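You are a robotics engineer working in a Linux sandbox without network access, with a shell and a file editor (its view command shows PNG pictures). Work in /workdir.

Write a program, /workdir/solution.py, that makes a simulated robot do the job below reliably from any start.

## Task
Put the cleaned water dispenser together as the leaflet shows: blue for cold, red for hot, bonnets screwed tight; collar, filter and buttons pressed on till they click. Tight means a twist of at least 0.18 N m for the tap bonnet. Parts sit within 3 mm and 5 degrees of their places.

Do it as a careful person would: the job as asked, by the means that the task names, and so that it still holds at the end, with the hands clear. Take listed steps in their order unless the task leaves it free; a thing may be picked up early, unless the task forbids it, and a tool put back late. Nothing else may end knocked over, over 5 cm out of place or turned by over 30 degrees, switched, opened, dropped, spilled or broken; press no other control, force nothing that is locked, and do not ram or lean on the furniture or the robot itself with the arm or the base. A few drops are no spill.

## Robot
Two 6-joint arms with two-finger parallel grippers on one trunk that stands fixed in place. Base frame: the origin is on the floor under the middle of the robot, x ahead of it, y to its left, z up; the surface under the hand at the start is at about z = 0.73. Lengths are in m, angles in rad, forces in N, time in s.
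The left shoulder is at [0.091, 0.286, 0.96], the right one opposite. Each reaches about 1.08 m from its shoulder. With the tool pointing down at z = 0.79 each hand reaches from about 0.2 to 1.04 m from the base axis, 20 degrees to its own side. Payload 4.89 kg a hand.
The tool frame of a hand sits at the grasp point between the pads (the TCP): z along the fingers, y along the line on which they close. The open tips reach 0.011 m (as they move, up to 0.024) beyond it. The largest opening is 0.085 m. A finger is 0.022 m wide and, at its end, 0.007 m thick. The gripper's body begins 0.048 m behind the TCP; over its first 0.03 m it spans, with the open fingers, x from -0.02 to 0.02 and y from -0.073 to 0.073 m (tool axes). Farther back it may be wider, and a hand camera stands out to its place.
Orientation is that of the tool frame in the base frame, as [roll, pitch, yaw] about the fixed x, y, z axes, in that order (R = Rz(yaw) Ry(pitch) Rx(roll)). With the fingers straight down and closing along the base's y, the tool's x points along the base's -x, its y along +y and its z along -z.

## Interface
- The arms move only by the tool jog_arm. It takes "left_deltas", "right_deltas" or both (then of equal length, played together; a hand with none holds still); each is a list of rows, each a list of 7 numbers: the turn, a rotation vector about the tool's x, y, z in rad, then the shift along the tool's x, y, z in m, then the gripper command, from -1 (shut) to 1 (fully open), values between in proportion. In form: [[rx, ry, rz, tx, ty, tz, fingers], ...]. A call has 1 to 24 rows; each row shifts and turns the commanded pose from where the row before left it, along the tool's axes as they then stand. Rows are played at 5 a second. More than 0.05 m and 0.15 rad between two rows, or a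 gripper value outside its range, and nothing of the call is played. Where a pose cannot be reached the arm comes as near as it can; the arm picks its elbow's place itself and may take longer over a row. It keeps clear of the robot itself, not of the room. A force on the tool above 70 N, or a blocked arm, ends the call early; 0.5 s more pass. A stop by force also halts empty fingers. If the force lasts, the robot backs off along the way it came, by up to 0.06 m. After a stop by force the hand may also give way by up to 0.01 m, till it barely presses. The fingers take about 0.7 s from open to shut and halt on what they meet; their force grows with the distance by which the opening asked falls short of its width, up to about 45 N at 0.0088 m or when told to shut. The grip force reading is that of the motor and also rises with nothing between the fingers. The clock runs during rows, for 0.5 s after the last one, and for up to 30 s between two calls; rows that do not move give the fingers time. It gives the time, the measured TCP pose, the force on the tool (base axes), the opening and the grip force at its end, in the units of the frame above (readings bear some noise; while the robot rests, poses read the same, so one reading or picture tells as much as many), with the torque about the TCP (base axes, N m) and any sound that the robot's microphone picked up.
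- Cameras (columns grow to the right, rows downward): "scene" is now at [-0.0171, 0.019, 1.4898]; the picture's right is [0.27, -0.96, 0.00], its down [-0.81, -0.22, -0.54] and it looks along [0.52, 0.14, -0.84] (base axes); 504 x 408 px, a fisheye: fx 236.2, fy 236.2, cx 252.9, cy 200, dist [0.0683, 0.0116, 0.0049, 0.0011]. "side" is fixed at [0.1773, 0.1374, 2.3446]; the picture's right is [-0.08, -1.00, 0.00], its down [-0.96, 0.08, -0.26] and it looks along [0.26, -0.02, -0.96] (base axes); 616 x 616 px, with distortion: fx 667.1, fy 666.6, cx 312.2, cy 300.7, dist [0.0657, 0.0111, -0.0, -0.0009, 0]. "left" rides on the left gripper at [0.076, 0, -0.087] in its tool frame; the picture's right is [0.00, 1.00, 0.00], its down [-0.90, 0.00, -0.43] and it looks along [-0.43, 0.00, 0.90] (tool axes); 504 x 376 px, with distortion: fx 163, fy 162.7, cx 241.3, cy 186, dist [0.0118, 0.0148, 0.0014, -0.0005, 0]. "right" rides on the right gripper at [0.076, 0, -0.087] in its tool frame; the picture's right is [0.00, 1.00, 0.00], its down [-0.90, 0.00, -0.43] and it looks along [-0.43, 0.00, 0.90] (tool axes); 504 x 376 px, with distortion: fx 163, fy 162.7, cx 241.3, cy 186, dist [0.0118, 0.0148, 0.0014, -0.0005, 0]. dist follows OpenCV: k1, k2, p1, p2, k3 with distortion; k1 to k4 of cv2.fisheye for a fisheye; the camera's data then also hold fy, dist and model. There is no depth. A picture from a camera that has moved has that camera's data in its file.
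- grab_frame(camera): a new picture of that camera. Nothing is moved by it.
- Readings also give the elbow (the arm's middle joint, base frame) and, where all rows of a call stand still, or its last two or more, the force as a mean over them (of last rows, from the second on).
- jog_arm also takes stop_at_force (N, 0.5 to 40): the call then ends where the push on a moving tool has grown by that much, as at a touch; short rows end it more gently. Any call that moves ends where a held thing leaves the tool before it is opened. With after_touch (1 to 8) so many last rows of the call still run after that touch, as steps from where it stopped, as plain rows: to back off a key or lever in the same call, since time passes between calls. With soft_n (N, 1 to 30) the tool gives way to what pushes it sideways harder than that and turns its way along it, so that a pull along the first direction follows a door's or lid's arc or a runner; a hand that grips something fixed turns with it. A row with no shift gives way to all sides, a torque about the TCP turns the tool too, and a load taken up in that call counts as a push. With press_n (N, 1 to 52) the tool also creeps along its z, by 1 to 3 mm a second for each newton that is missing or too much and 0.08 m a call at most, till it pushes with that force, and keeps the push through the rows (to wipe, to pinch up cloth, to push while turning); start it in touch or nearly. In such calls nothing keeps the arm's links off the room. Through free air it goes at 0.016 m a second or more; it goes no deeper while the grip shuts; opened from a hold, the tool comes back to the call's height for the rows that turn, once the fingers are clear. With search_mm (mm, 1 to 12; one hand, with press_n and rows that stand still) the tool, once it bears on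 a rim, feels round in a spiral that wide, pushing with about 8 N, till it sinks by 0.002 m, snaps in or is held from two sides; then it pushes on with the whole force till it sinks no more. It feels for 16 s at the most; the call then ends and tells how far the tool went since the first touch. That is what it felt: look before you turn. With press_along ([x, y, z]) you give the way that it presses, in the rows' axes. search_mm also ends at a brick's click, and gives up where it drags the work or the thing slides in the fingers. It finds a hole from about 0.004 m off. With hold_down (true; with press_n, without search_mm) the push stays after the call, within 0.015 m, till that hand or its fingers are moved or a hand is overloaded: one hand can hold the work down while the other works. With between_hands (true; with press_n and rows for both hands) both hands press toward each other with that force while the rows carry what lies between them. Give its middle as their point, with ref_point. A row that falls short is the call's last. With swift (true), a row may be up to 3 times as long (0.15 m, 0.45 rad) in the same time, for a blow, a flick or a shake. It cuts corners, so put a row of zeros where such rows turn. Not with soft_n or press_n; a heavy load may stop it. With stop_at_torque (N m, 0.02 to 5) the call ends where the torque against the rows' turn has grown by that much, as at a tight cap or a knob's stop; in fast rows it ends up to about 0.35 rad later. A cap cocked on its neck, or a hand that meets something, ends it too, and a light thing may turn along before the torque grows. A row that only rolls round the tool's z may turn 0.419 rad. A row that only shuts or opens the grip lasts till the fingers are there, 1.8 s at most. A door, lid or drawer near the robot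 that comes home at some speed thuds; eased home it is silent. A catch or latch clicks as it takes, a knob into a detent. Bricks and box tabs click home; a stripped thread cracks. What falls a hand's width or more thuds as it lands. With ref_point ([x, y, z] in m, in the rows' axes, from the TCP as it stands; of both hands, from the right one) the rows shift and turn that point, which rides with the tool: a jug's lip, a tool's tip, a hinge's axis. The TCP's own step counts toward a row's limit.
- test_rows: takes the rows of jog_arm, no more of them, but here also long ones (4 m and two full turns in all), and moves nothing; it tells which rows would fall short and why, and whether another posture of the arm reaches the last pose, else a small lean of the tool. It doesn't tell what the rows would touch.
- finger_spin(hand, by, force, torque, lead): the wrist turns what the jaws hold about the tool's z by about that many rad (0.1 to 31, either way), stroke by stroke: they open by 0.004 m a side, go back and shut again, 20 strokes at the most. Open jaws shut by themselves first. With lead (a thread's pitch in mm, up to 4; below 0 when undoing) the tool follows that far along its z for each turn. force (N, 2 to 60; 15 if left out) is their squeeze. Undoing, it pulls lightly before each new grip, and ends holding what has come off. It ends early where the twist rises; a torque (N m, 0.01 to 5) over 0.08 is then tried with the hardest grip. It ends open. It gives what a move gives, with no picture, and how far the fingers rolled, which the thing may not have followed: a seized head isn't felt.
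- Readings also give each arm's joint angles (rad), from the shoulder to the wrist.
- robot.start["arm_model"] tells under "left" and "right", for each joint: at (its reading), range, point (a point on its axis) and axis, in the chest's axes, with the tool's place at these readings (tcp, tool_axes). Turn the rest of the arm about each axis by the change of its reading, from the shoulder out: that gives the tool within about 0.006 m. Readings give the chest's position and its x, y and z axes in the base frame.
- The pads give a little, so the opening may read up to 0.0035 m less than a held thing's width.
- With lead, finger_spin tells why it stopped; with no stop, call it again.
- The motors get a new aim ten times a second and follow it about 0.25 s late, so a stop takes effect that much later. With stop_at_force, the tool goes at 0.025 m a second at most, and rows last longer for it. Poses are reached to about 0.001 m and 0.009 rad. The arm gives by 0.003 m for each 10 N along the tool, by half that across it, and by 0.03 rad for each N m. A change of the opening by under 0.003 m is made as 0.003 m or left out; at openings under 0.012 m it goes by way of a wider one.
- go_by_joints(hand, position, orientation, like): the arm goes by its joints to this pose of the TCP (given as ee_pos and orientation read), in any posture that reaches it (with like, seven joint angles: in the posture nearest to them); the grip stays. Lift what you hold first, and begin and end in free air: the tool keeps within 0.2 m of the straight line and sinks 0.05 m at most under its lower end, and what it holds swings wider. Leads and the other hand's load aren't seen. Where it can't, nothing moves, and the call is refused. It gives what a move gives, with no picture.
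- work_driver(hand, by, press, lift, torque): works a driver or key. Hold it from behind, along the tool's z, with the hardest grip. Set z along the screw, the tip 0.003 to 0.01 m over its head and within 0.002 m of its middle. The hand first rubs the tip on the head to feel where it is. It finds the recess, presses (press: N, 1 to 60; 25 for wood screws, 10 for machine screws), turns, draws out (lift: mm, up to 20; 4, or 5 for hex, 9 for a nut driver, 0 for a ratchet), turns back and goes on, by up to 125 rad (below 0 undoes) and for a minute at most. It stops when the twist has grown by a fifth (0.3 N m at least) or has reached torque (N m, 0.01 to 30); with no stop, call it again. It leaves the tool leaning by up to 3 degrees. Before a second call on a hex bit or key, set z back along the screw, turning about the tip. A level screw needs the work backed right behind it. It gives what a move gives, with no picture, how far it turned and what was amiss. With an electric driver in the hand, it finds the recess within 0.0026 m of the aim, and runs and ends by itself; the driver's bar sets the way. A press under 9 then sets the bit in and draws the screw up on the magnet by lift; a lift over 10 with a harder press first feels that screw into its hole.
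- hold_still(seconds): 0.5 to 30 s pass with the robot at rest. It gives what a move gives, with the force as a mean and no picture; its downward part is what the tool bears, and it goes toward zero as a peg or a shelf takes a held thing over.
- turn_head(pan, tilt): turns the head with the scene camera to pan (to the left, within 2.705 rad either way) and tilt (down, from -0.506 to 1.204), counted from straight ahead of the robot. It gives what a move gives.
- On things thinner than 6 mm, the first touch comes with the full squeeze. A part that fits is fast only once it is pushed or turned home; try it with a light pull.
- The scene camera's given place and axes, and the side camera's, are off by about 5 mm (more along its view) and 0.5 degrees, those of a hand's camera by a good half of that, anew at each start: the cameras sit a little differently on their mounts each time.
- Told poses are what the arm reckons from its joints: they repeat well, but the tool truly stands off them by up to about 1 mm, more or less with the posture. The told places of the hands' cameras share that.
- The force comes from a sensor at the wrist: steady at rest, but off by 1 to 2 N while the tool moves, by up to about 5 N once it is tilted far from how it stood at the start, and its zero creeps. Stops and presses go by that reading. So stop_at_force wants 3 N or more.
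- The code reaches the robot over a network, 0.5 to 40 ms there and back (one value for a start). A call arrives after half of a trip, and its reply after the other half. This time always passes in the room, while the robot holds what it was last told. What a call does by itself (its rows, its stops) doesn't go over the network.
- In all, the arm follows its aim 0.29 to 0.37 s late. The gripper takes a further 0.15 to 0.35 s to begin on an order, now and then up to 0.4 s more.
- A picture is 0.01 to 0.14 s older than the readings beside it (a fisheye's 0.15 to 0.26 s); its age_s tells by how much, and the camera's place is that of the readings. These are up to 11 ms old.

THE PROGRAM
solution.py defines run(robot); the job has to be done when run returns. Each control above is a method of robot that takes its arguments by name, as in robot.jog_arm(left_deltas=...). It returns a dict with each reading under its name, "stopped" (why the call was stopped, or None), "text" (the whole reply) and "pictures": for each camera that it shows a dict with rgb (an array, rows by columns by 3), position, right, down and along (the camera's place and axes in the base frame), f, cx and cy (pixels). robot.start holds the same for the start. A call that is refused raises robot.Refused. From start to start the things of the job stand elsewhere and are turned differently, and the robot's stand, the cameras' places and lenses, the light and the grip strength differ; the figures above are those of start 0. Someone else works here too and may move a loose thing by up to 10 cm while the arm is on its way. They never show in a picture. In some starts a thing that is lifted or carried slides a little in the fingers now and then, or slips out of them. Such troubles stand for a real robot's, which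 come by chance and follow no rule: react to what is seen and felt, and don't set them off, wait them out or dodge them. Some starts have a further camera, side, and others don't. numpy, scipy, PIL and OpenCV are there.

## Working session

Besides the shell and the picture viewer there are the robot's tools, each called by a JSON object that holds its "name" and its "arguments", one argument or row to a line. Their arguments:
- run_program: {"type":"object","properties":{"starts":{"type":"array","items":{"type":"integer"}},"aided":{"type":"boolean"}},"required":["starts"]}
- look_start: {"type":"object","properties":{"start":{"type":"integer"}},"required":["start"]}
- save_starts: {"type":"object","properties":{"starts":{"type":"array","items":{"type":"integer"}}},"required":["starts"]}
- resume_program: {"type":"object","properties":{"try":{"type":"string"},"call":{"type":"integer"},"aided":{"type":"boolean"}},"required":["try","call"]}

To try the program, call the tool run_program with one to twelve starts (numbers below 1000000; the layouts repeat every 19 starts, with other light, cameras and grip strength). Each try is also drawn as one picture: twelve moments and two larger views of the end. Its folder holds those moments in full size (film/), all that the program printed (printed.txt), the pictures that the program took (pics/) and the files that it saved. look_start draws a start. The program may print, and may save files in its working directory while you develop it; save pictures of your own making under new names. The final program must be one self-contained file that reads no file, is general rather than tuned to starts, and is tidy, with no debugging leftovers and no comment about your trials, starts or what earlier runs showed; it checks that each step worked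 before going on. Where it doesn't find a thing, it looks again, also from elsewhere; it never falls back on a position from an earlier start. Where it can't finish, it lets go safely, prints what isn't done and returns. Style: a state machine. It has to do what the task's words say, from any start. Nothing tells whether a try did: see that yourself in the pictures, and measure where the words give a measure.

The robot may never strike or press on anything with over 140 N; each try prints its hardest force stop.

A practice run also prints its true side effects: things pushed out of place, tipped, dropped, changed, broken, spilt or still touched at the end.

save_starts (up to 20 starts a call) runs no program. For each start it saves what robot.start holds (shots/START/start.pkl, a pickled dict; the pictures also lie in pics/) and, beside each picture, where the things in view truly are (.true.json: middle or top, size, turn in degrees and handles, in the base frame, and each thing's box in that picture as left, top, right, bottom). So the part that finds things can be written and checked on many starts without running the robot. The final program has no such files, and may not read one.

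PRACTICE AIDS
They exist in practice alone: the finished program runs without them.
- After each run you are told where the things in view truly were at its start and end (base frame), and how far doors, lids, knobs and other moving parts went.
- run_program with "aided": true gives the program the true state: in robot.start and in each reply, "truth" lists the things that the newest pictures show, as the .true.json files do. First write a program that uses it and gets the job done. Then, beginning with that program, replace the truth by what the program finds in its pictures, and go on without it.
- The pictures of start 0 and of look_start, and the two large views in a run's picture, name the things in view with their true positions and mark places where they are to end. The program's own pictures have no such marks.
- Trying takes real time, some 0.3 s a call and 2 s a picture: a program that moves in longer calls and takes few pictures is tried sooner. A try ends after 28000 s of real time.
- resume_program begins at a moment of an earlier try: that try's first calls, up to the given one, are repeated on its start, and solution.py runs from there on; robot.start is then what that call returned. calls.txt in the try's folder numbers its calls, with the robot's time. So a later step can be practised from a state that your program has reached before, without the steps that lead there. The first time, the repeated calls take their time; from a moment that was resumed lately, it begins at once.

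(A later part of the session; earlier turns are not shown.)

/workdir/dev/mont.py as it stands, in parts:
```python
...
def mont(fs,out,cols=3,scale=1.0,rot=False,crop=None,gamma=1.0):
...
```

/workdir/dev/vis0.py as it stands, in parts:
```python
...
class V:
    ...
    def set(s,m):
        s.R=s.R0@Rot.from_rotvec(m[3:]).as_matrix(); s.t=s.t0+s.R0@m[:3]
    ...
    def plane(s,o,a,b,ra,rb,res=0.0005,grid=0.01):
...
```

```bash
cd /workdir; cat dev/t_lib.py dev/t_pan.py dev/build.py dev/offline.py dev/lay.py dev/mont.py
```

```text
import pickle
np.set_printoptions(precision=4,suppress=True,linewidth=170)
KN={'baffle':BAFFLE,'collar':COLLAR,'filter':FILTER,'valve':VALVE,'spring':SPRING,'bonnet':BONNET,'button':BUTTON,'pan':PAN,'grille':GRILLE}
PARK={'left':np.array([.40,.40,1.22,0,0]),'right':np.array([.40,-.40,1.22,0,0])}
def world_from_truth(T):
    w=World(0.73); w.clutter=Clutter(0.73)
    for t in T:
        n=t['name'].split()[-1]; c=t['centre']; yaw=np.radians(t['yaw'])
        if n=='dispenser':
            a=yaw-PI/2; w.dispenser=Frame.level(c[0]-.045*np.cos(a),c[1]-.045*np.sin(a),0.73,a)
        elif n in KN: w.loose.append(Part(KN[n],'',Frame.level(c[0],c[1],0.73,yaw+PI/2)))
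    C=w.clutter; G=np.stack(np.meshgrid(*[np.arange(n) for n in C.SHAPE],indexing='ij'),-1)*C.CELL+C.corner
    occ=np.zeros(C.SHAPE,bool)
    for t in T:
        if t['name']=='leaflet':
            L=Frame.level(*t['centre'][:2],0.73,np.radians(t['yaw'])).inner(G)
            occ|=(abs(L[...,0])<.215)&(abs(L[...,1])<.1)&(L[...,2]<np.minimum(.272,(L[...,1]+.1)/.16*.265+.02))
    D=w.dispenser.inner(G); occ|=(abs(D[...,0]+.23)<.06)&(abs(D[...,1]-.52)<.11)&(D[...,2]<.05)
    C.fill(occ); top=(abs(D[...,0,0]+.045)<.33)&(abs(D[...,0,1])<.7)
    C.tabletop=ndimage.distance_transform_edt(top)*C.CELL
    y=w.dispenser.origin[1]; w.sides=(min(-.6,y-.7),max(.6,y+.7))
    return w
class T:
    def __init__(s,robot):
        s.robot=robot; s.link=Link(robot); s.hands={h:Hand(s.link,h) for h in ('left','right')}
        s.world=world_from_truth(robot.start['truth'] if 'side' in robot.start['pictures'] else robot.grab_frame(camera='side')['truth'])
        s.P=Planner(s.world,{h:s.hands[h].model for h in s.hands},{h:s.hands[h].pose for h in s.hands})
    def go(s,h,goal,opening,load=None,without=None):
        H=s.hands[h]; r=s.P.route(h,H.pose,goal,opening,load,without)
        print('  route',h,len(r),'can',H.can_follow(r)); H.move(r); s.P.resting[h]=H.pose
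    def park(s,h): s.go(h,PARK[h],s.hands[h].width)
    def snap(s,c,name):
        p=s.link.picture(c)
        pickle.dump({'pic':p,'read':{k:v for k,v in s.link.reply.items() if k not in('pictures','truth')}},open(f'{name}.pkl','wb'))
        cv2.imwrite(f'{name}.png',p['rgb'][...,::-1]); return p
    def tr(s,h,*names):
        for t in s.robot.grab_frame(camera=h)['truth']:
            if any(n in t['name'] for n in names): print('     TRUTH',t['name'],'D',s.world.dispenser.inner(t['centre'])*1e3,t['yaw'],t['tilt'],t['foot_top_z'])
    def st(s,h,tag):
        H=s.hands[h]; print('  ',tag,'D',s.world.dispenser.inner(H.pose[:3])*1e3,np.degrees(H.pose[3:]).round(1),'F',H.reading('force'),'w',H.width,s.link.sounds[-1:])
def run(robot):
    t=T(robot); w=t.world
    for h in t.hands: t.park(h)
    for step in STEPS[-2:]:
        part=[p for p in w.loose if p.kind is step.kind][0]; n=step.kind.name
        for leg in range(2):
            c,_=next(t.P.carries(step,[part])); h=c.side; H=t.hands[h]; print(c)
            H.open(taking_width(c.grasp)); t.go(h,raised(c.pick,.06),H.width,None,part); t.snap(h,f'{n}{leg}_hover')
            H.move([raised(c.pick,.015)]); H.settle(raised(c.pick,.008)); print('  touch',H.feel(-.008*UP)); t.st(h,'at'); print('  err',(H.pose-c.pick)*1e3)
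            t.snap(h,f'{n}{leg}_at'); H.shut(); t.st(h,'shut'); t.tr(h,n)
            load=part_spheres(step.kind,H.frame.inverse()@part.frame); H.rise(.06); t.tr(h,n); t.snap(h,f'{n}{leg}_held')
            up=.02 if c.spot else standoff(step)
            t.go(h,raised(c.place,up+.007),H.width,load,part); H.settle(raised(c.place,up)); t.st(h,'over'); t.tr(h,n); t.snap(h,f'{n}{leg}_over')
            print('  touch',H.feel(-(up+.002)*UP,stride=.002)); t.st(h,'down'); t.tr(h,n)
            H.open(leaving_width(c.grasp)); t.st(h,'open'); t.tr(h,n); H.rise(.02); t.tr(h,n,'disp'); t.snap(h,f'{n}{leg}_done')
            if c.spot: part.frame=c.spot; H.rise(.04)
            else: w.loose.remove(part); w.fitted.append(step)
            t.park(h)
            if not c.spot: break
    w.fitted.pop()
    h,pose=t.P.nudges(w.dispenser.outer((.144+.016+.025+.005,0,.030)),.024)[0]; H=t.hands[h]
    H.shut(); t.go(h,raised(pose,.02),0); H.move([pose],.006); t.st(h,'before'); t.snap(h,'push0')
    for k in range(6):
        print('  touch',H.feel(-.004*w.dispenser.axes[:,0],stride=.001)); t.st(h,'push'); t.tr(h,'grille','pan')
    H.play(H.shift(.01*w.dispenser.axes[:,0])); H.rise(.02); t.snap(h,'push1'); t.tr(h,'grille','pan','disp'); w.fitted.append(STEPS[-1]); t.park(h)
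import glob,sys
parts=sorted(glob.glob('/workdir/src/*.py'))
src=''.join(open(f).read() for f in parts)
extra=''.join(open(f).read() for f in sys.argv[1:])
open('/workdir/solution.py','w').write(src+('\n\n'+extra if extra else ''))
open('/workdir/dev/sol.py','w').write(src)
from sol import *
from lay import truth
import pickle,time,sys
np.set_printoptions(precision=3,suppress=True,linewidth=170)
KN={'baffle':BAFFLE,'collar':COLLAR,'filter':FILTER,'valve':VALVE,'spring':SPRING,'bonnet':BONNET,'button':BUTTON,'pan':PAN,'grille':GRILLE}
PARK={'left':np.array([.40,.40,1.22,0,0]),'right':np.array([.40,-.40,1.22,0,0])}
def world_from_truth(T):
    w=World(0.73); w.clutter=Clutter(0.73)
    for t in T:
        n=t['name'].split()[-1]; c=t['centre']; yaw=np.radians(t['yaw'])
        if n=='dispenser':
            a=yaw-PI/2; w.dispenser=Frame.level(c[0]-.045*np.cos(a),c[1]-.045*np.sin(a),0.73,a)
        elif n in KN: w.loose.append(Part(KN[n],'',Frame.level(c[0],c[1],0.73,yaw+PI/2)))
    C=w.clutter; G=np.stack(np.meshgrid(*[np.arange(n) for n in C.SHAPE],indexing='ij'),-1)*C.CELL+C.corner
    occ=np.zeros(C.SHAPE,bool)
    for t in T:
        if t['name']=='leaflet':
            L=Frame.level(*t['centre'][:2],0.73,np.radians(t['yaw'])).inner(G)
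            occ|=(abs(L[...,0])<.215)&(abs(L[...,1])<.1)&(L[...,2]<np.minimum(.272,(L[...,1]+.1)/.16*.265+.02))
    D=w.dispenser.inner(G); occ|=(abs(D[...,0]+.23)<.06)&(abs(D[...,1]-.52)<.11)&(D[...,2]<.05)
    C.fill(occ); top=(abs(D[...,0,0]+.045)<.33)&(abs(D[...,0,1])<.7)
    C.tabletop=ndimage.distance_transform_edt(top)*C.CELL
    y=w.dispenser.origin[1]; w.sides=(min(-.6,y-.7),max(.6,y+.7))
    return w
if __name__=='__main__':
  for s in map(int,sys.argv[1:]):
    st=pickle.load(open(f'/workdir/shots/{s}/start.pkl','rb'))
    A={h:ArmModel(st['arm_model'][h],st['chest position']) for h in ('left','right')}
    w=world_from_truth(truth(s)); P=Planner(w,A,PARK); print('START',s,w.dispenser.origin)
    for step in STEPS:
        t0=time.time(); parts=[p for p in w.loose if p.kind is step.kind]
        if step.kind in (VALVE,BUTTON): parts=parts[:1]
        if not parts: print('  missing',step.label); w.fitted.append(step); continue
        for leg in range(3):
            c=next(P.carries(step,parts),None)
            if c is None: print('  NONE',step.label,parts[0].frame.origin); part=parts[0]; break
            c,part=c; k=step.kind
            load=part_spheres(k,tool_frame(c.pick).inverse()@part.frame)
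            t1=time.time()
            r1=P.route(c.side,PARK[c.side],raised(c.pick,.06),taking_width(c.grasp),None,part)
            r2=P.route(c.side,raised(c.pick,.06),raised(c.place,.06 if c.spot else standoff(step)),c.grasp.width,load,part)
            print(f'  {step.label:12s}{c.side:6s}cost {c.cost:.1f} lean {np.degrees(c.grasp.lean):.0f} pick',c.pick[:2],f'{np.degrees(c.pick[3]):.0f} place {np.degrees(c.place[3]):.0f}','SPOT' if c.spot else '',c.spot.origin[:2] if c.spot else '','routes',r1 and len(r1),r2 and len(r2),f't {t1-t0:.1f} {time.time()-t1:.1f}')
            if not c.spot: break
            part.frame=c.spot; t0=time.time()
        w.loose.remove(part); w.fitted.append(step)
    w.fitted.pop(); t0=time.time(); n=P.nudges(w.dispenser.outer((.144+.016+.025+.005,0,.030)),.024); print('  nudges',len(n),[(s,(p[:3]).round(3),np.degrees(p[3:]).round()) for s,p in n[:2]],time.time()-t0)
import json,glob,pickle,numpy as np
def truth(s):
    T={}
    for f in glob.glob(f'/workdir/shots/{s}/pics/*.true.json'):
        for t in json.load(open(f))['things']: T[(t['name'],tuple(t['centre']))]=t
    return list(T.values())
if __name__=='__main__':
    for s in range(19):
        T=truth(s); st=pickle.load(open(f'/workdir/shots/{s}/start.pkl','rb'))
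        g=lambda n:[(t['centre'][:2],t['yaw']) for t in T if n in t['name']]
        print(s,len(T),'z',set(t['foot_top_z'][0] for t in T),'D',g('dispenser'),'L',g('leaflet'),'pan',g('pan'),'gr',g('grille'),np.round(st['left_ee_pos'],2),np.round(st['right_ee_pos'],2))
import cv2,numpy as np,sys,os
def mont(fs,out,cols=3,scale=1.0,rot=False,crop=None,gamma=1.0):
    ims=[]
    for f in fs:
        im=cv2.imread(f) if isinstance(f,str) else f
        if crop: im=im[crop[1]:crop[3],crop[0]:crop[2]]
        if rot: im=cv2.rotate(im,cv2.ROTATE_180)
        if gamma!=1: im=(255*(im/255.)**gamma).astype(np.uint8)
        im=cv2.resize(im,None,fx=scale,fy=scale,interpolation=cv2.INTER_CUBIC)
        if isinstance(f,str): cv2.putText(im,os.path.basename(f)[:-4],(4,14),0,0.5,(0,255,255),1)
        ims.append(im)
    H=max(i.shape[0] for i in ims);W=max(i.shape[1] for i in ims)
    ims=[cv2.copyMakeBorder(i,0,H-i.shape[0],0,W-i.shape[1],0) for i in ims]
    while len(ims)%cols: ims.append(np.zeros_like(ims[0]))
    cv2.imwrite(out,np.vstack([np.hstack(ims[r:r+cols]) for r in range(0,len(ims),cols)]))
```

```bash
cd /workdir; cat dev/vis0.py dev/ba0.py; ls shots shots/0 shots/0/pics; ls runs/004_start0 runs/006_start0; cat shots/0/pics/000_side.true.json | head -c 3000
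```

```text
import numpy as np, cv2, pickle
from scipy.spatial.transform import Rotation as Rot
from scipy.optimize import least_squares
from scipy.ndimage import map_coordinates
from mont import mont
np.set_printoptions(precision=4, suppress=True, linewidth=180)
class V:
    def __init__(s,f):
        q=pickle.load(open(f,'rb')); p=q['pic']; s.read=q['read']; s.rgb=p['rgb']; s.p=p
        s.R0=Rot.from_matrix(np.array([p['right'],p['down'],p['along']]).T).as_matrix(); s.t0=np.array(p['position']); s.set(np.zeros(6))
        s.img=s.rgb.astype(np.float32)
    def set(s,m):
        s.R=s.R0@Rot.from_rotvec(m[3:]).as_matrix(); s.t=s.t0+s.R0@m[:3]
    def proj(s,P):
        c=(np.asarray(P)-s.t)@s.R; x=c[...,0]/c[...,2]; y=c[...,1]/c[...,2]; k1,k2,p1,p2,k3=s.p['dist']
        r=x*x+y*y; g=1+r*(k1+r*(k2+r*k3))
        return np.stack([s.p['f']*(x*g+2*p1*x*y+p2*(r+2*x*x))+s.p['cx'], s.p['fy']*(y*g+p1*(r+2*y*y)+2*p2*x*y)+s.p['cy']],-1)
    def ray(s,uv):
        K=np.array([[s.p['f'],0,s.p['cx']],[0,s.p['fy'],s.p['cy']],[0,0,1]])
        n=cv2.undistortPoints(np.array(uv,float).reshape(-1,1,2),K,s.p['dist']).reshape(-1,2)
        return np.c_[n,np.ones(len(n))]@s.R.T
    def plane(s,o,a,b,ra,rb,res=0.0005,grid=0.01):
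        A=np.arange(ra[0],ra[1],res);B=np.arange(rb[0],rb[1],res)
        P=np.array(o)+A[None,:,None]*np.array(a)+B[:,None,None]*np.array(b)
        uv=s.proj(P).astype(np.float32); im=cv2.remap(s.rgb[...,::-1].copy(),uv[...,0],uv[...,1],cv2.INTER_CUBIC)
        if grid:
            ov=im.copy()
            for k in range(int(np.ceil(ra[0]/grid)),int(ra[1]/grid)+1):
                x=int(round((k*grid-ra[0])/res)); cv2.line(ov,(x,0),(x,im.shape[0]),(0,255,255) if k%5==0 else (0,160,0),1)
                if k%2==0: cv2.putText(im,str(int(round(k*grid*1000))),(x+1,10),0,0.35,(255,0,255),1)
            for k in range(int(np.ceil(rb[0]/grid)),int(rb[1]/grid)+1):
                y=int(round((k*grid-rb[0])/res)); cv2.line(ov,(0,y),(im.shape[1],y),(0,255,255) if k%5==0 else (0,160,0),1)
                if k%2==0: cv2.putText(im,str(int(round(k*grid*1000))),(1,y-1),0,0.35,(255,0,255),1)
            im=cv2.addWeighted(im,0.75,ov,0.25,0)
        return im
from vis0 import *
d='../runs/006_start0/'
views=[V(d+f'cal_{k}.png'.replace('png','pkl')) for k in range(18)]
# dispenser frame: x = front, origin on table under body middle
names='dx dy yaw zt L W tx tr tapx tapy tapz tapri tapro'.split()
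g0=dict(dx=0.61,dy=0.1,yaw=0,zt=0.93,L=0.1,W=0.095,tx=-0.01,tr=0.052,tapx=0.15,tapy=0.038,tapz=0.865,tapri=0.010,tapro=0.014)
def circ(c,r,n,out=1):
    a=np.arange(n)*2*np.pi/n; N=np.c_[np.cos(a),np.sin(a),0*a]; return c+r*N,N*out
def model(g):
    P=[];N=[];K=[]
    s=np.linspace(-0.07,0.07,15)
    for k,(n,t,e) in enumerate([((1,0),(0,1),g['L']),((-1,0),(0,1),g['L']),((0,1),(1,0),g['W']),((0,-1),(1,0),g['W'])]):
        n=np.array([*n,0.]);t=np.array([*t,0.])
        P.append(n*e+s[:,None]*t+[0,0,g['zt']]);N.append(np.tile(n,(len(s),1)));K+=[0]*len(s)
    p,n=circ(np.array([g['tx'],0,g['zt']]),g['tr'],40,-1);P.append(p);N.append(n);K+=[1]*40
    for sg in (1,-1):
        p,n=circ(np.array([g['tapx'],sg*g['tapy'],g['tapz']]),g['tapri'],20,-1);P.append(p);N.append(n);K+=[2]*20
        p,n=circ(np.array([g['tapx'],sg*g['tapy'],g['tapz']]),g['tapro'],20,1);P.append(p);N.append(n);K+=[3]*20
    R=Rot.from_rotvec([0,0,np.pi+g['yaw']]).as_matrix()
    return np.vstack(P)@R.T+[g['dx'],g['dy'],0],np.vstack(N)@R.T,np.array(K)
def search(v,P,N,rng):
    uv=v.proj(P); T=np.cross(N,[0,0,1.]); t=v.proj(P+1e-4*T)-uv; t/=np.linalg.norm(t,axis=1)[:,None]; n=np.c_[t[:,1],-t[:,0]]
    n*=np.sign(((v.proj(P+1e-4*N)-uv)*n).sum(1))[:,None]
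    s=np.arange(-rng-1,rng+1.01,0.25); Q=uv[:,None]+s[None,:,None]*n[:,None]
    I=cv2.remap(v.img[...,2].copy(),Q[...,0].astype('f'),Q[...,1].astype('f'),cv2.INTER_CUBIC)
    G=I[:,:-4]-I[:,4:]; ss=s[2:-2]
    k=G[:,1:-1].argmax(1)+1; i=np.arange(len(k))
    a,b,c=G[i,k-1],G[i,k],G[i,k+1]; off=ss[k]+0.25*np.clip(0.5*(a-c)/np.minimum(a-2*b+c,-1e-6),-1,1)
    ok=(b>10)&(uv[:,0]>5)&(uv[:,0]<498)&(uv[:,1]>5)&(uv[:,1]<370)&(I[:,0]>70)&(I[:,-1]>28)&(k>1)&(k<G.shape[1]-2)
    return uv+off[:,None]*n,n,ok
if __name__=='__main__':
    x=np.r_[np.zeros(6),[g0[k] for k in names]]
    import sys
    for it,rng in enumerate([12,10,8,6,4,4,3,2,2,1.5,1.5]):
        g=dict(zip(names,x[6:])); P,N,K=model(g); obs=[]
        for v in views:
            v.set(x[:6]); o=search(v,P,N,rng if rng<5 else rng); 
            if it<4: o=(o[0],o[1],o[2]&(K<2))
            obs.append(o)
        def res(x):
            P,N,K=model(dict(zip(names,x[6:]))); r=[]
            for v,(q,n,ok) in zip(views,obs):
                v.set(x[:6]); r.append(((v.proj(P)-q)*n).sum(1)[ok])
            return np.concatenate(r+[x[:6]/0.01,(x[6:]-[g0[k] for k in names])/0.05])
        r=least_squares(res,x,loss='cauchy',f_scale=max(0.3,rng/6),x_scale=1e-3); x=r.x
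        print(rng,len(r.fun),np.median(abs(r.fun)),x[:6]*1e3,{k:round(v*1e3,1) for k,v in zip(names,x[6:].tolist())})
    ims=[]
    P,N,K=model(dict(zip(names,x[6:])))
    for v,(q,n,ok) in zip(views,obs):
        v.set(x[:6]); e=((v.proj(P)-q)*n).sum(1); print([round(float(np.median(abs(e[ok&(K==k)]))),2) if (ok&(K==k)).any() else None for k in range(4)],end=' ')
        im=cv2.resize(v.rgb[...,::-1],None,fx=2,fy=2,interpolation=cv2.INTER_CUBIC)
        for u,o in zip(v.proj(P),ok): cv2.circle(im,tuple(np.round(u*2+0.5).astype(int)),1,(0,255,0) if o else (0,0,255),-1)
        ims.append(im[50:600,200:800])
    mont([ims[k] for k in (0,1,3,5,8,12,14,15,17)],'../tmp/a.png',3)
    np.save('../tmp/ba0.npy',x)
shots:
0
1
10
1000
1001
1002
1003
11
12
13
14
15
16
17
18
19
2
20
21
22
23
24
3
38
4
42
5
57
6
61
7
8
9

shots/0:
pics
start.pkl

shots/0/pics:
000_left.json
000_left.png
000_left.true.json
000_right.json
000_right.png
000_right.true.json
000_scene.json
000_scene.png
000_scene.true.json
000_side.json
000_side.png
000_side.true.json
runs/004_start0:
baffle_a.pkl
baffle_a.png
baffle_b.pkl
baffle_b.png
bonnet_a.pkl
bonnet_a.png
bonnet_b.pkl
bonnet_b.png
button2_a.pkl
button2_a.png
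button2_b.pkl
button2_b.png
button_a.pkl
button_a.png
calls.txt
collar_a.pkl
collar_a.png
collar_b.pkl
collar_b.png
film
film.png
filter_a.pkl
filter_a.png
filter_b.pkl
filter_b.png
grille_a.pkl
grille_a.png
grille_b.pkl
grille_b.png
leaf_0_0.pkl
leaf_0_0.png
leaf_0_1.pkl
leaf_0_1.png
leaf_0_2.pkl
leaf_0_2.png
leaf_0_3.pkl
leaf_0_3.png
leaf_1_0.pkl
leaf_1_0.png
leaf_1_1.pkl
leaf_1_1.png
leaf_1_2.pkl
leaf_1_2.png
leaf_1_3.pkl
leaf_1_3.png
leaf_2_0.pkl
leaf_2_0.png
leaf_2_1.pkl
leaf_2_1.png
leaf_2_2.pkl
leaf_2_2.png
leaf_2_3.pkl
leaf_2_3.png
pan_a.pkl
pan_a.png
pan_b.pkl
pan_b.png
pics
printed.txt
solution.py
spring_a.pkl
spring_a.png
tap_a.pkl
tap_a.png
tap_b.pkl
tap_b.png
tap_c.pkl
tap_c.png
tap_d.pkl
tap_d.png
tap_e.pkl
tap_e.png
tap_f.pkl
tap_f.png
top_a.pkl
top_a.png
top_b.pkl
top_b.png
top_c.pkl
top_c.png
valve2_a.pkl
valve2_a.png
valve2_b.pkl
valve2_b.png
valve_a.pkl
valve_a.png
valve_b.pkl
valve_b.png

runs/006_start0:
cal_0.pkl
cal_0.png
cal_1.pkl
cal_1.png
cal_10.pkl
cal_10.png
cal_11.pkl
cal_11.png
cal_12.pkl
cal_12.png
cal_13.pkl
cal_13.png
cal_14.pkl
cal_14.png
cal_15.pkl
cal_15.png
cal_16.pkl
cal_16.png
cal_17.pkl
cal_17.png
cal_18.pkl
cal_18.png
cal_19.pkl
cal_19.png
cal_2.pkl
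cal_2.png
cal_20.pkl
cal_20.png
cal_3.pkl
cal_3.png
cal_4.pkl
cal_4.png
cal_5.pkl
cal_5.png
cal_6.pkl
cal_6.png
cal_7.pkl
cal_7.png
cal_8.pkl
cal_8.png
cal_9.pkl
cal_9.png
calls.txt
film
film.png
fing_-0.3.pkl
fing_-0.3.png
fing_-0.6.pkl
fing_-0.6.png
fing_-1.pkl
fing_-1.png
fing_0.5.pkl
fing_0.5.png
fing_0.pkl
fing_0.png
fing_1.pkl
fing_1.png
pics
printed.txt
solution.py
{"time_s": 0.0, "things": [{"name": "tank baffle", "centre": [0.589, 0.503, 0.756], "size": [0.1, 0.1, 0.052], "yaw": -92.0, "tilt": 0, "foot_top_z": [0.73, 0.782], "box": [127, 300, 169, 341]}, {"name": "tap valve", "centre": [0.462, -0.051, 0.759], "size": [0.018, 0.018, 0.058], "yaw": -124.0, "tilt": 0, "foot_top_z": [0.73, 0.788], "box": [375, 348, 382, 358]}, {"name": "tap spring", "centre": [0.688, 0.382, 0.742], "size": [0.014, 0.014, 0.024], "yaw": 71.0, "tilt": 0, "foot_top_z": [0.73, 0.754], "box": [193, 276, 201, 284]}, {"name": "tap valve", "centre": [0.48, 0.249, 0.759], "size": [0.018, 0.018, 0.058], "yaw": 142.0, "tilt": 0, "foot_top_z": [0.73, 0.788], "box": [252, 351, 259, 361]}, {"name": "tap spring", "centre": [0.615, 0.375, 0.742], "size": [0.014, 0.014, 0.024], "yaw": 70.0, "tilt": 0, "foot_top_z": [0.73, 0.754], "box": [198, 303, 205, 311]}, {"name": "drip pan", "centre": [0.427, 0.364, 0.742], "size": [0.15, 0.058, 0.024], "yaw": -94.0, "tilt": 0, "foot_top_z": [0.73, 0.754], "box": [176, 369, 241, 395]}, {"name": "drip grille", "centre": [0.54, -0.372, 0.741], "size": [0.141, 0.05, 0.023], "yaw": 39.0, "tilt": 0, "foot_top_z": [0.73, 0.753], "box": [496, 303, 532, 339]}, {"name": "bottle collar", "centre": [0.637, -0.22, 0.758], "size": [0.124, 0.124, 0.056], "yaw": -178.0, "tilt": 0, "foot_top_z": [0.73, 0.786], "box": [413, 275, 451, 302]}, {"name": "air filter", "centre": [0.676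, -0.083, 0.743], "size": [0.024, 0.024, 0.026], "yaw": -122.0, "tilt": 0, "foot_top_z": [0.73, 0.756], "box": [376, 263, 387, 275]}, {"name": "tap bonnet", "centre": [0.784, -0.002, 0.74], "size": [0.036, 0.036, 0.02], "yaw": 23.0, "tilt": 0, "foot_top_z": [0.73, 0.75], "box": [338, 224, 353, 238]}, {"name": "tap button", "centre": [0.673, 0.274, 0.738], "size": [0.025, 0.024, 0.016], "yaw": 87.0, "tilt": 0, "foot_top_z": [0.73, 0.746], "box": [236, 277, 246, 288]}, {"name": "tap bonnet", "centre": [0.561, -0.059, 0.74], "size": [0.036, 0.036, 0.02], "yaw": -161.0, "tilt": 0, "foot_top_z": [0.73, 0.75], "box": [369, 306, 384, 322]}, {"name": "tap button", "centre": [0.47, -0.174, 0.738], "size": [0.025, 0.024, 0.016], "yaw": -146.0, "tilt": 0, "foot_top_z": [0.73, 0.746], "box": [422, 340, 433, 351]}, {"name": "desk water dispenser", "centre": [0.57, 0.1, 0.837], "size": [0.19, 0.28, 0.215], "yaw": -90.0, "tilt": 0, "foot_top_z": [0.73, 0.945], "box": [266, 233, 358, 375]}, {"name": "leaflet", "centre": [0.902, 0.471, 0.863], "size": [0.42, 0.193, 0.265], "yaw": -94.0, "tilt": 0, "foot_top_z": [0.73, 0.995], "box": [38, 132, 241, 241]}]}
```

View /workdir/start0/pics/000_scene.png

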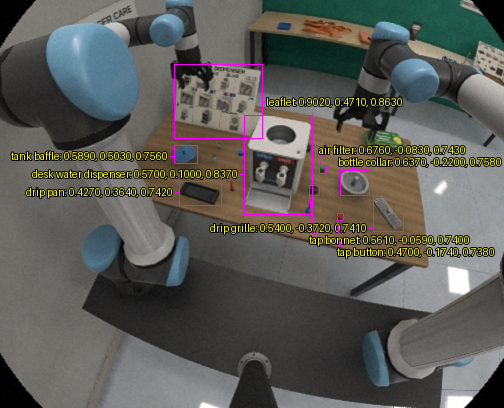

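View /workdir/start0/pics/000_side.png

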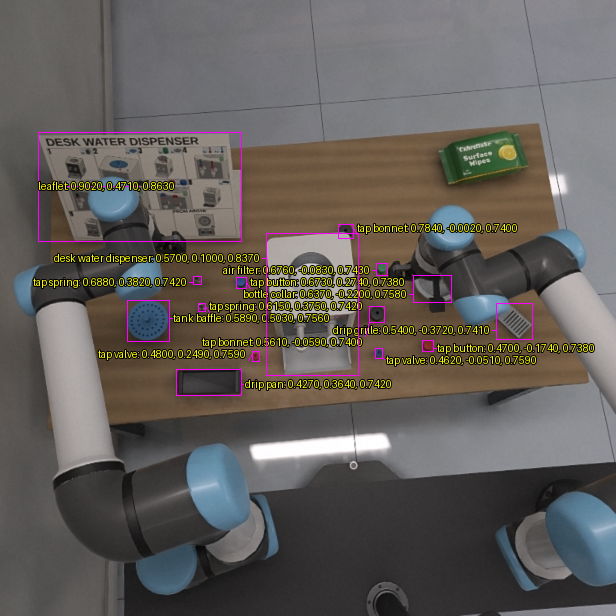

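```bash
cd /workdir; cat runs/014_start0/printed.txt | cut -c1-200; cd dev; python -c "
from mont import mont
d='../runs/004_start0/'
mont([d+f'{n}.png' for n in ('tap_a','tap_b','tap_c','tap_d','pan_a','pan_b','grille_a','grille_b','leaf_1_2')],'../tmp/a.png',3,1.0)"
```

```text
  route left 3 can True
  route right 3 can True
Carry(cost=np.float64(1.0447058908773266), side='left', grasp=Grasp(width=0.0025, tips=0.01, lean=np.float64(-0.6981317007977318), yaw=np.float64(-1.5707963267948966), x=0.0277, y=0.05), pick=array([ 
  route left 3 can True
  touch False
   at D [ 156.5 -320.4   35.7] [-93.8 -39.6] F [-0.7  0.2  1.3] w 0.0223 []
  err [-0.1889  0.3237 -0.0066  2.7272  7.1285]
   shut D [ 156.5 -320.5   35.6] [-93.8 -39.6] F [-0.8  0.7  1.7] w 0.0029 []
     TRUTH drip pan D [ 188. -264.   12.] -94.0 0 [0.73, 0.754]
     TRUTH drip pan D [ 188. -264.   72.] -94.0 0 [0.79, 0.814]
  route left 6 can True
   over D [171.7  58.   59.8] [ 90.3 -40. ] F [ 0.5 -1.3 -1.1] w 0.0029 []
     TRUTH drip pan D [144.  -0.  36.] 90.0 0 [0.754, 0.779]
  touch True
   down D [171.3  58.1  55. ] [ 90.3 -40. ] F [ 0.6 -1.4 -1.3] w 0.0029 []
     TRUTH drip pan D [144.  -0.  32.] 90.0 1 [0.749, 0.775]
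   open D [171.3  58.1  55. ] [ 90.3 -40. ] F [ 0.7 -1.3 -1.2] w 0.014 []
     TRUTH drip pan D [148.  -0.  16.] 88.0 0 [0.734, 0.758]
     TRUTH drip pan D [148.  -0.  16.] 88.0 0 [0.734, 0.758]
     TRUTH desk water dispenser D [ 45.  -0. 107.] -90.0 0 [0.73, 0.945]
  route left 2 can True
Carry(cost=np.float64(3.2713388223483957), side='right', grasp=Grasp(width=0.05, tips=0.002, lean=np.float64(0.7853981633974483), yaw=np.float64(-1.5707963267948966), x=0.0, y=-0.05), pick=array([ 0.5
  route right 3 can True
  touch False
   at D [ 30.1 435.7  25. ] [38.9 44.9] F [-0.4 -0.3  0. ] w 0.0704 []
  err [ 0.4548  0.309   0.2565 -1.1533 -1.3797]
   shut D [ 30.1 435.5  25.1] [39.  44.8] F [-0.3 -0.2  1.3] w 0.0497 []
     TRUTH drip grille D [ 75. 472.  12.] 39.0 0 [0.73, 0.753]
     TRUTH drip grille D [ 75. 472.  71.] 39.0 0 [0.79, 0.813]
  route right 4 can True
   over D [160.2 -57.2  61.3] [89.9 45. ] F [-5.1  1.3  1.6] w 0.0497 []
     TRUTH drip grille D [160.   1.  48.] 90.0 1 [0.766, 0.79]
  touch True
   down D [160.3 -55.7  59.7] [90.2 45.4] F [-4.   1.2 -1.9] w 0.0497 []
     TRUTH drip grille D [160.   2.  47.] 90.0 1 [0.765, 0.789]
   open D [160.8 -55.7  59.7] [90.5 45.5] F [-2.8 -0.3 -1.4] w 0.058 []
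     TRUTH drip grille D [160.   2.  39.] 91.0 0 [0.758, 0.781]
     TRUTH drip grille D [160.   1.  39.] 90.0 0 [0.758, 0.781]
     TRUTH desk water dispenser D [ 45.  -0. 107.] -90.0 0 [0.73, 0.945]
  route right 3 can True
  route left 3 can True
   before D [207.2   6.   54.7] [ 39.9 -45. ] F [ 1.5 -0.8  0. ] w 0.0 []
  touch False
   push D [203.9   6.   55. ] [ 39.8 -45. ] F [ 1.6 -0.4 -0.2] w 0.0 []
     TRUTH drip pan D [147.  -1.  16.] 88.0 0 [0.734, 0.758]
     TRUTH drip grille D [160.   1.  39.] 90.0 0 [0.758, 0.781]
  touch False
   push D [199.9   5.7  55.1] [ 39.8 -45. ] F [ 1.2 -0.8 -0.4] w 0.0 []
     TRUTH drip pan D [147.  -1.  16.] 88.0 0 [0.734, 0.758]
     TRUTH drip grille D [160.   1.  39.] 90.0 0 [0.758, 0.781]
  touch False
   push D [196.5   6.6  55. ] [ 39.8 -45. ] F [ 0.7 -0.7 -0.3] w 0.0 []
     TRUTH drip pan D [147.  -1.  16.] 88.0 0 [0.734, 0.758]
     TRUTH drip grille D [158.   1.  39.] 90.0 0 [0.758, 0.781]
  touch False
   push D [192.6   6.4  54.6] [ 39.8 -45. ] F [ 1.  -0.5  0.3] w 0.0 []
     TRUTH drip pan D [147.  -1.  16.] 88.0 0 [0.734, 0.758]
     TRUTH drip grille D [153.   1.  39.] 90.0 0 [0.758, 0.781]
  touch False
   push D [189.1   6.4  54.5] [ 39.8 -45. ] F [ 1.  -0.6 -0.2] w 0.0 []
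     TRUTH drip pan D [147.  -1.  16.] 88.0 0 [0.734, 0.758]
     TRUTH drip grille D [150.   1.  39.] 90.0 0 [0.758, 0.781]
  touch False
   push D [185.3   6.2  54.7] [ 39.8 -45. ] F [ 1.2 -0.3 -0.3] w 0.0 []
     TRUTH drip pan D [147.  -1.  16.] 88.0 0 [0.734, 0.758]
     TRUTH drip grille D [147.   1.  35.] 89.0 4 [0.749, 0.781]
     TRUTH drip pan D [147.  -1.  16.] 88.0 0 [0.734, 0.758]
     TRUTH drip grille D [147.   1.  35.] 89.0 4 [0.749, 0.781]
     TRUTH desk water dispenser D [ 45.  -0. 107.] -90.0 0 [0.73, 0.945]
  route left 3 can True
```

View /workdir/tmp/a.png

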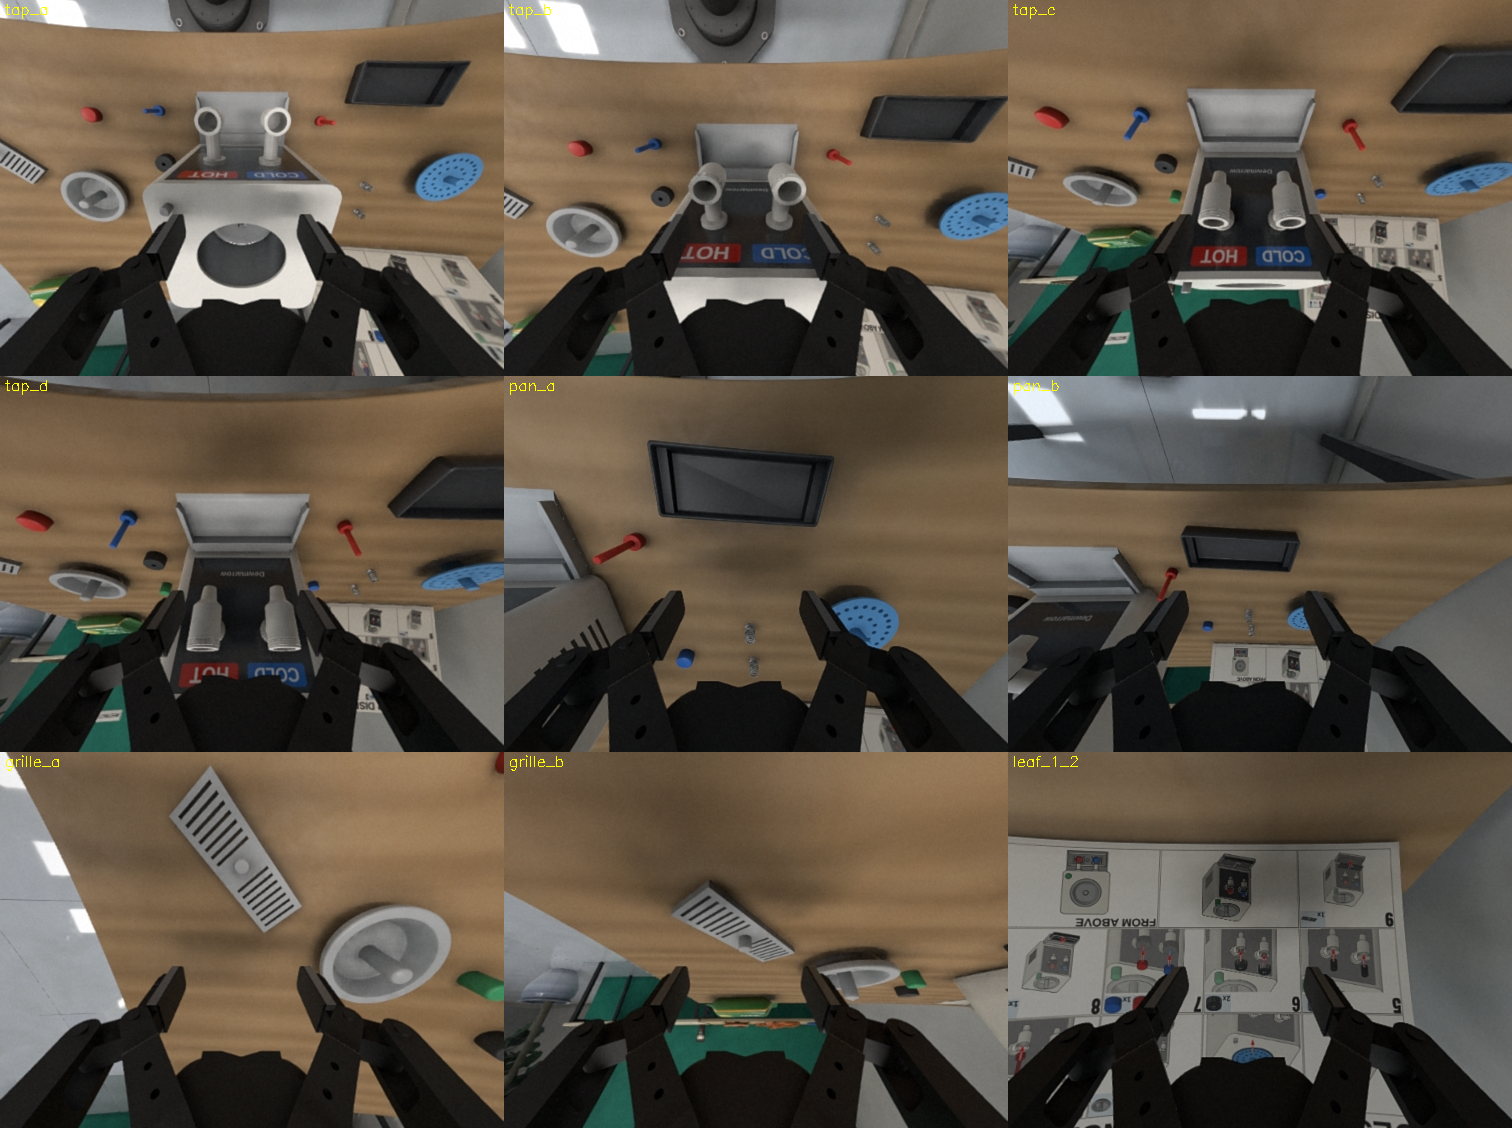

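```bash
cd /workdir/dev; cat > m3.py <<'E'
from vis0 import *
x=np.load('../tmp/ba0.npy'); print(x)
d='../runs/004_start0/'
ims=[]
o=np.array([x[6],x[7],0.73]); a=np.array([-1.,0,0]); b=np.array([0,-1.,0])
for n in ('tap_b','tap_c','tap_d'):
    v=V(d+n+'.pkl'); print(n,v.t,[k for k in v.read if 'ee_pos' in k],v.read['left_ee_pos'],v.read['right_ee_pos']); v.set(x[:6])
    for z in (0.016,0.020):
        ims.append(v.plane(o+[0,0,z],b,a,(-.1,.1),(.08,.2),res=0.00028))
mont(ims,'../tmp/a.png',2,1.0,gamma=0.9)
E
python m3.py
```

```text
[ 0.0004 -0.0006 -0.0025  0.0011 -0.0002  0.0011  0.6157  0.0996  0.0007  0.9355  0.0949  0.0948 -0.0018  0.0518  0.1448  0.0349  0.8954  0.0095  0.0134]
tap_b [0.4121 0.0995 1.0133] ['left_ee_pos', 'right_ee_pos'] [0.5, 0.4504, 1.0999] [0.4876, 0.1003, 0.9268]
tap_c [0.3318 0.0984 0.9516] ['left_ee_pos', 'right_ee_pos'] [0.4998, 0.4504, 1.0999] [0.4411, 0.0996, 0.9149]
tap_d [0.315  0.0989 0.9118] ['left_ee_pos', 'right_ee_pos'] [0.5, 0.4503, 1.0999] [0.4242, 0.0998, 0.8762]
```

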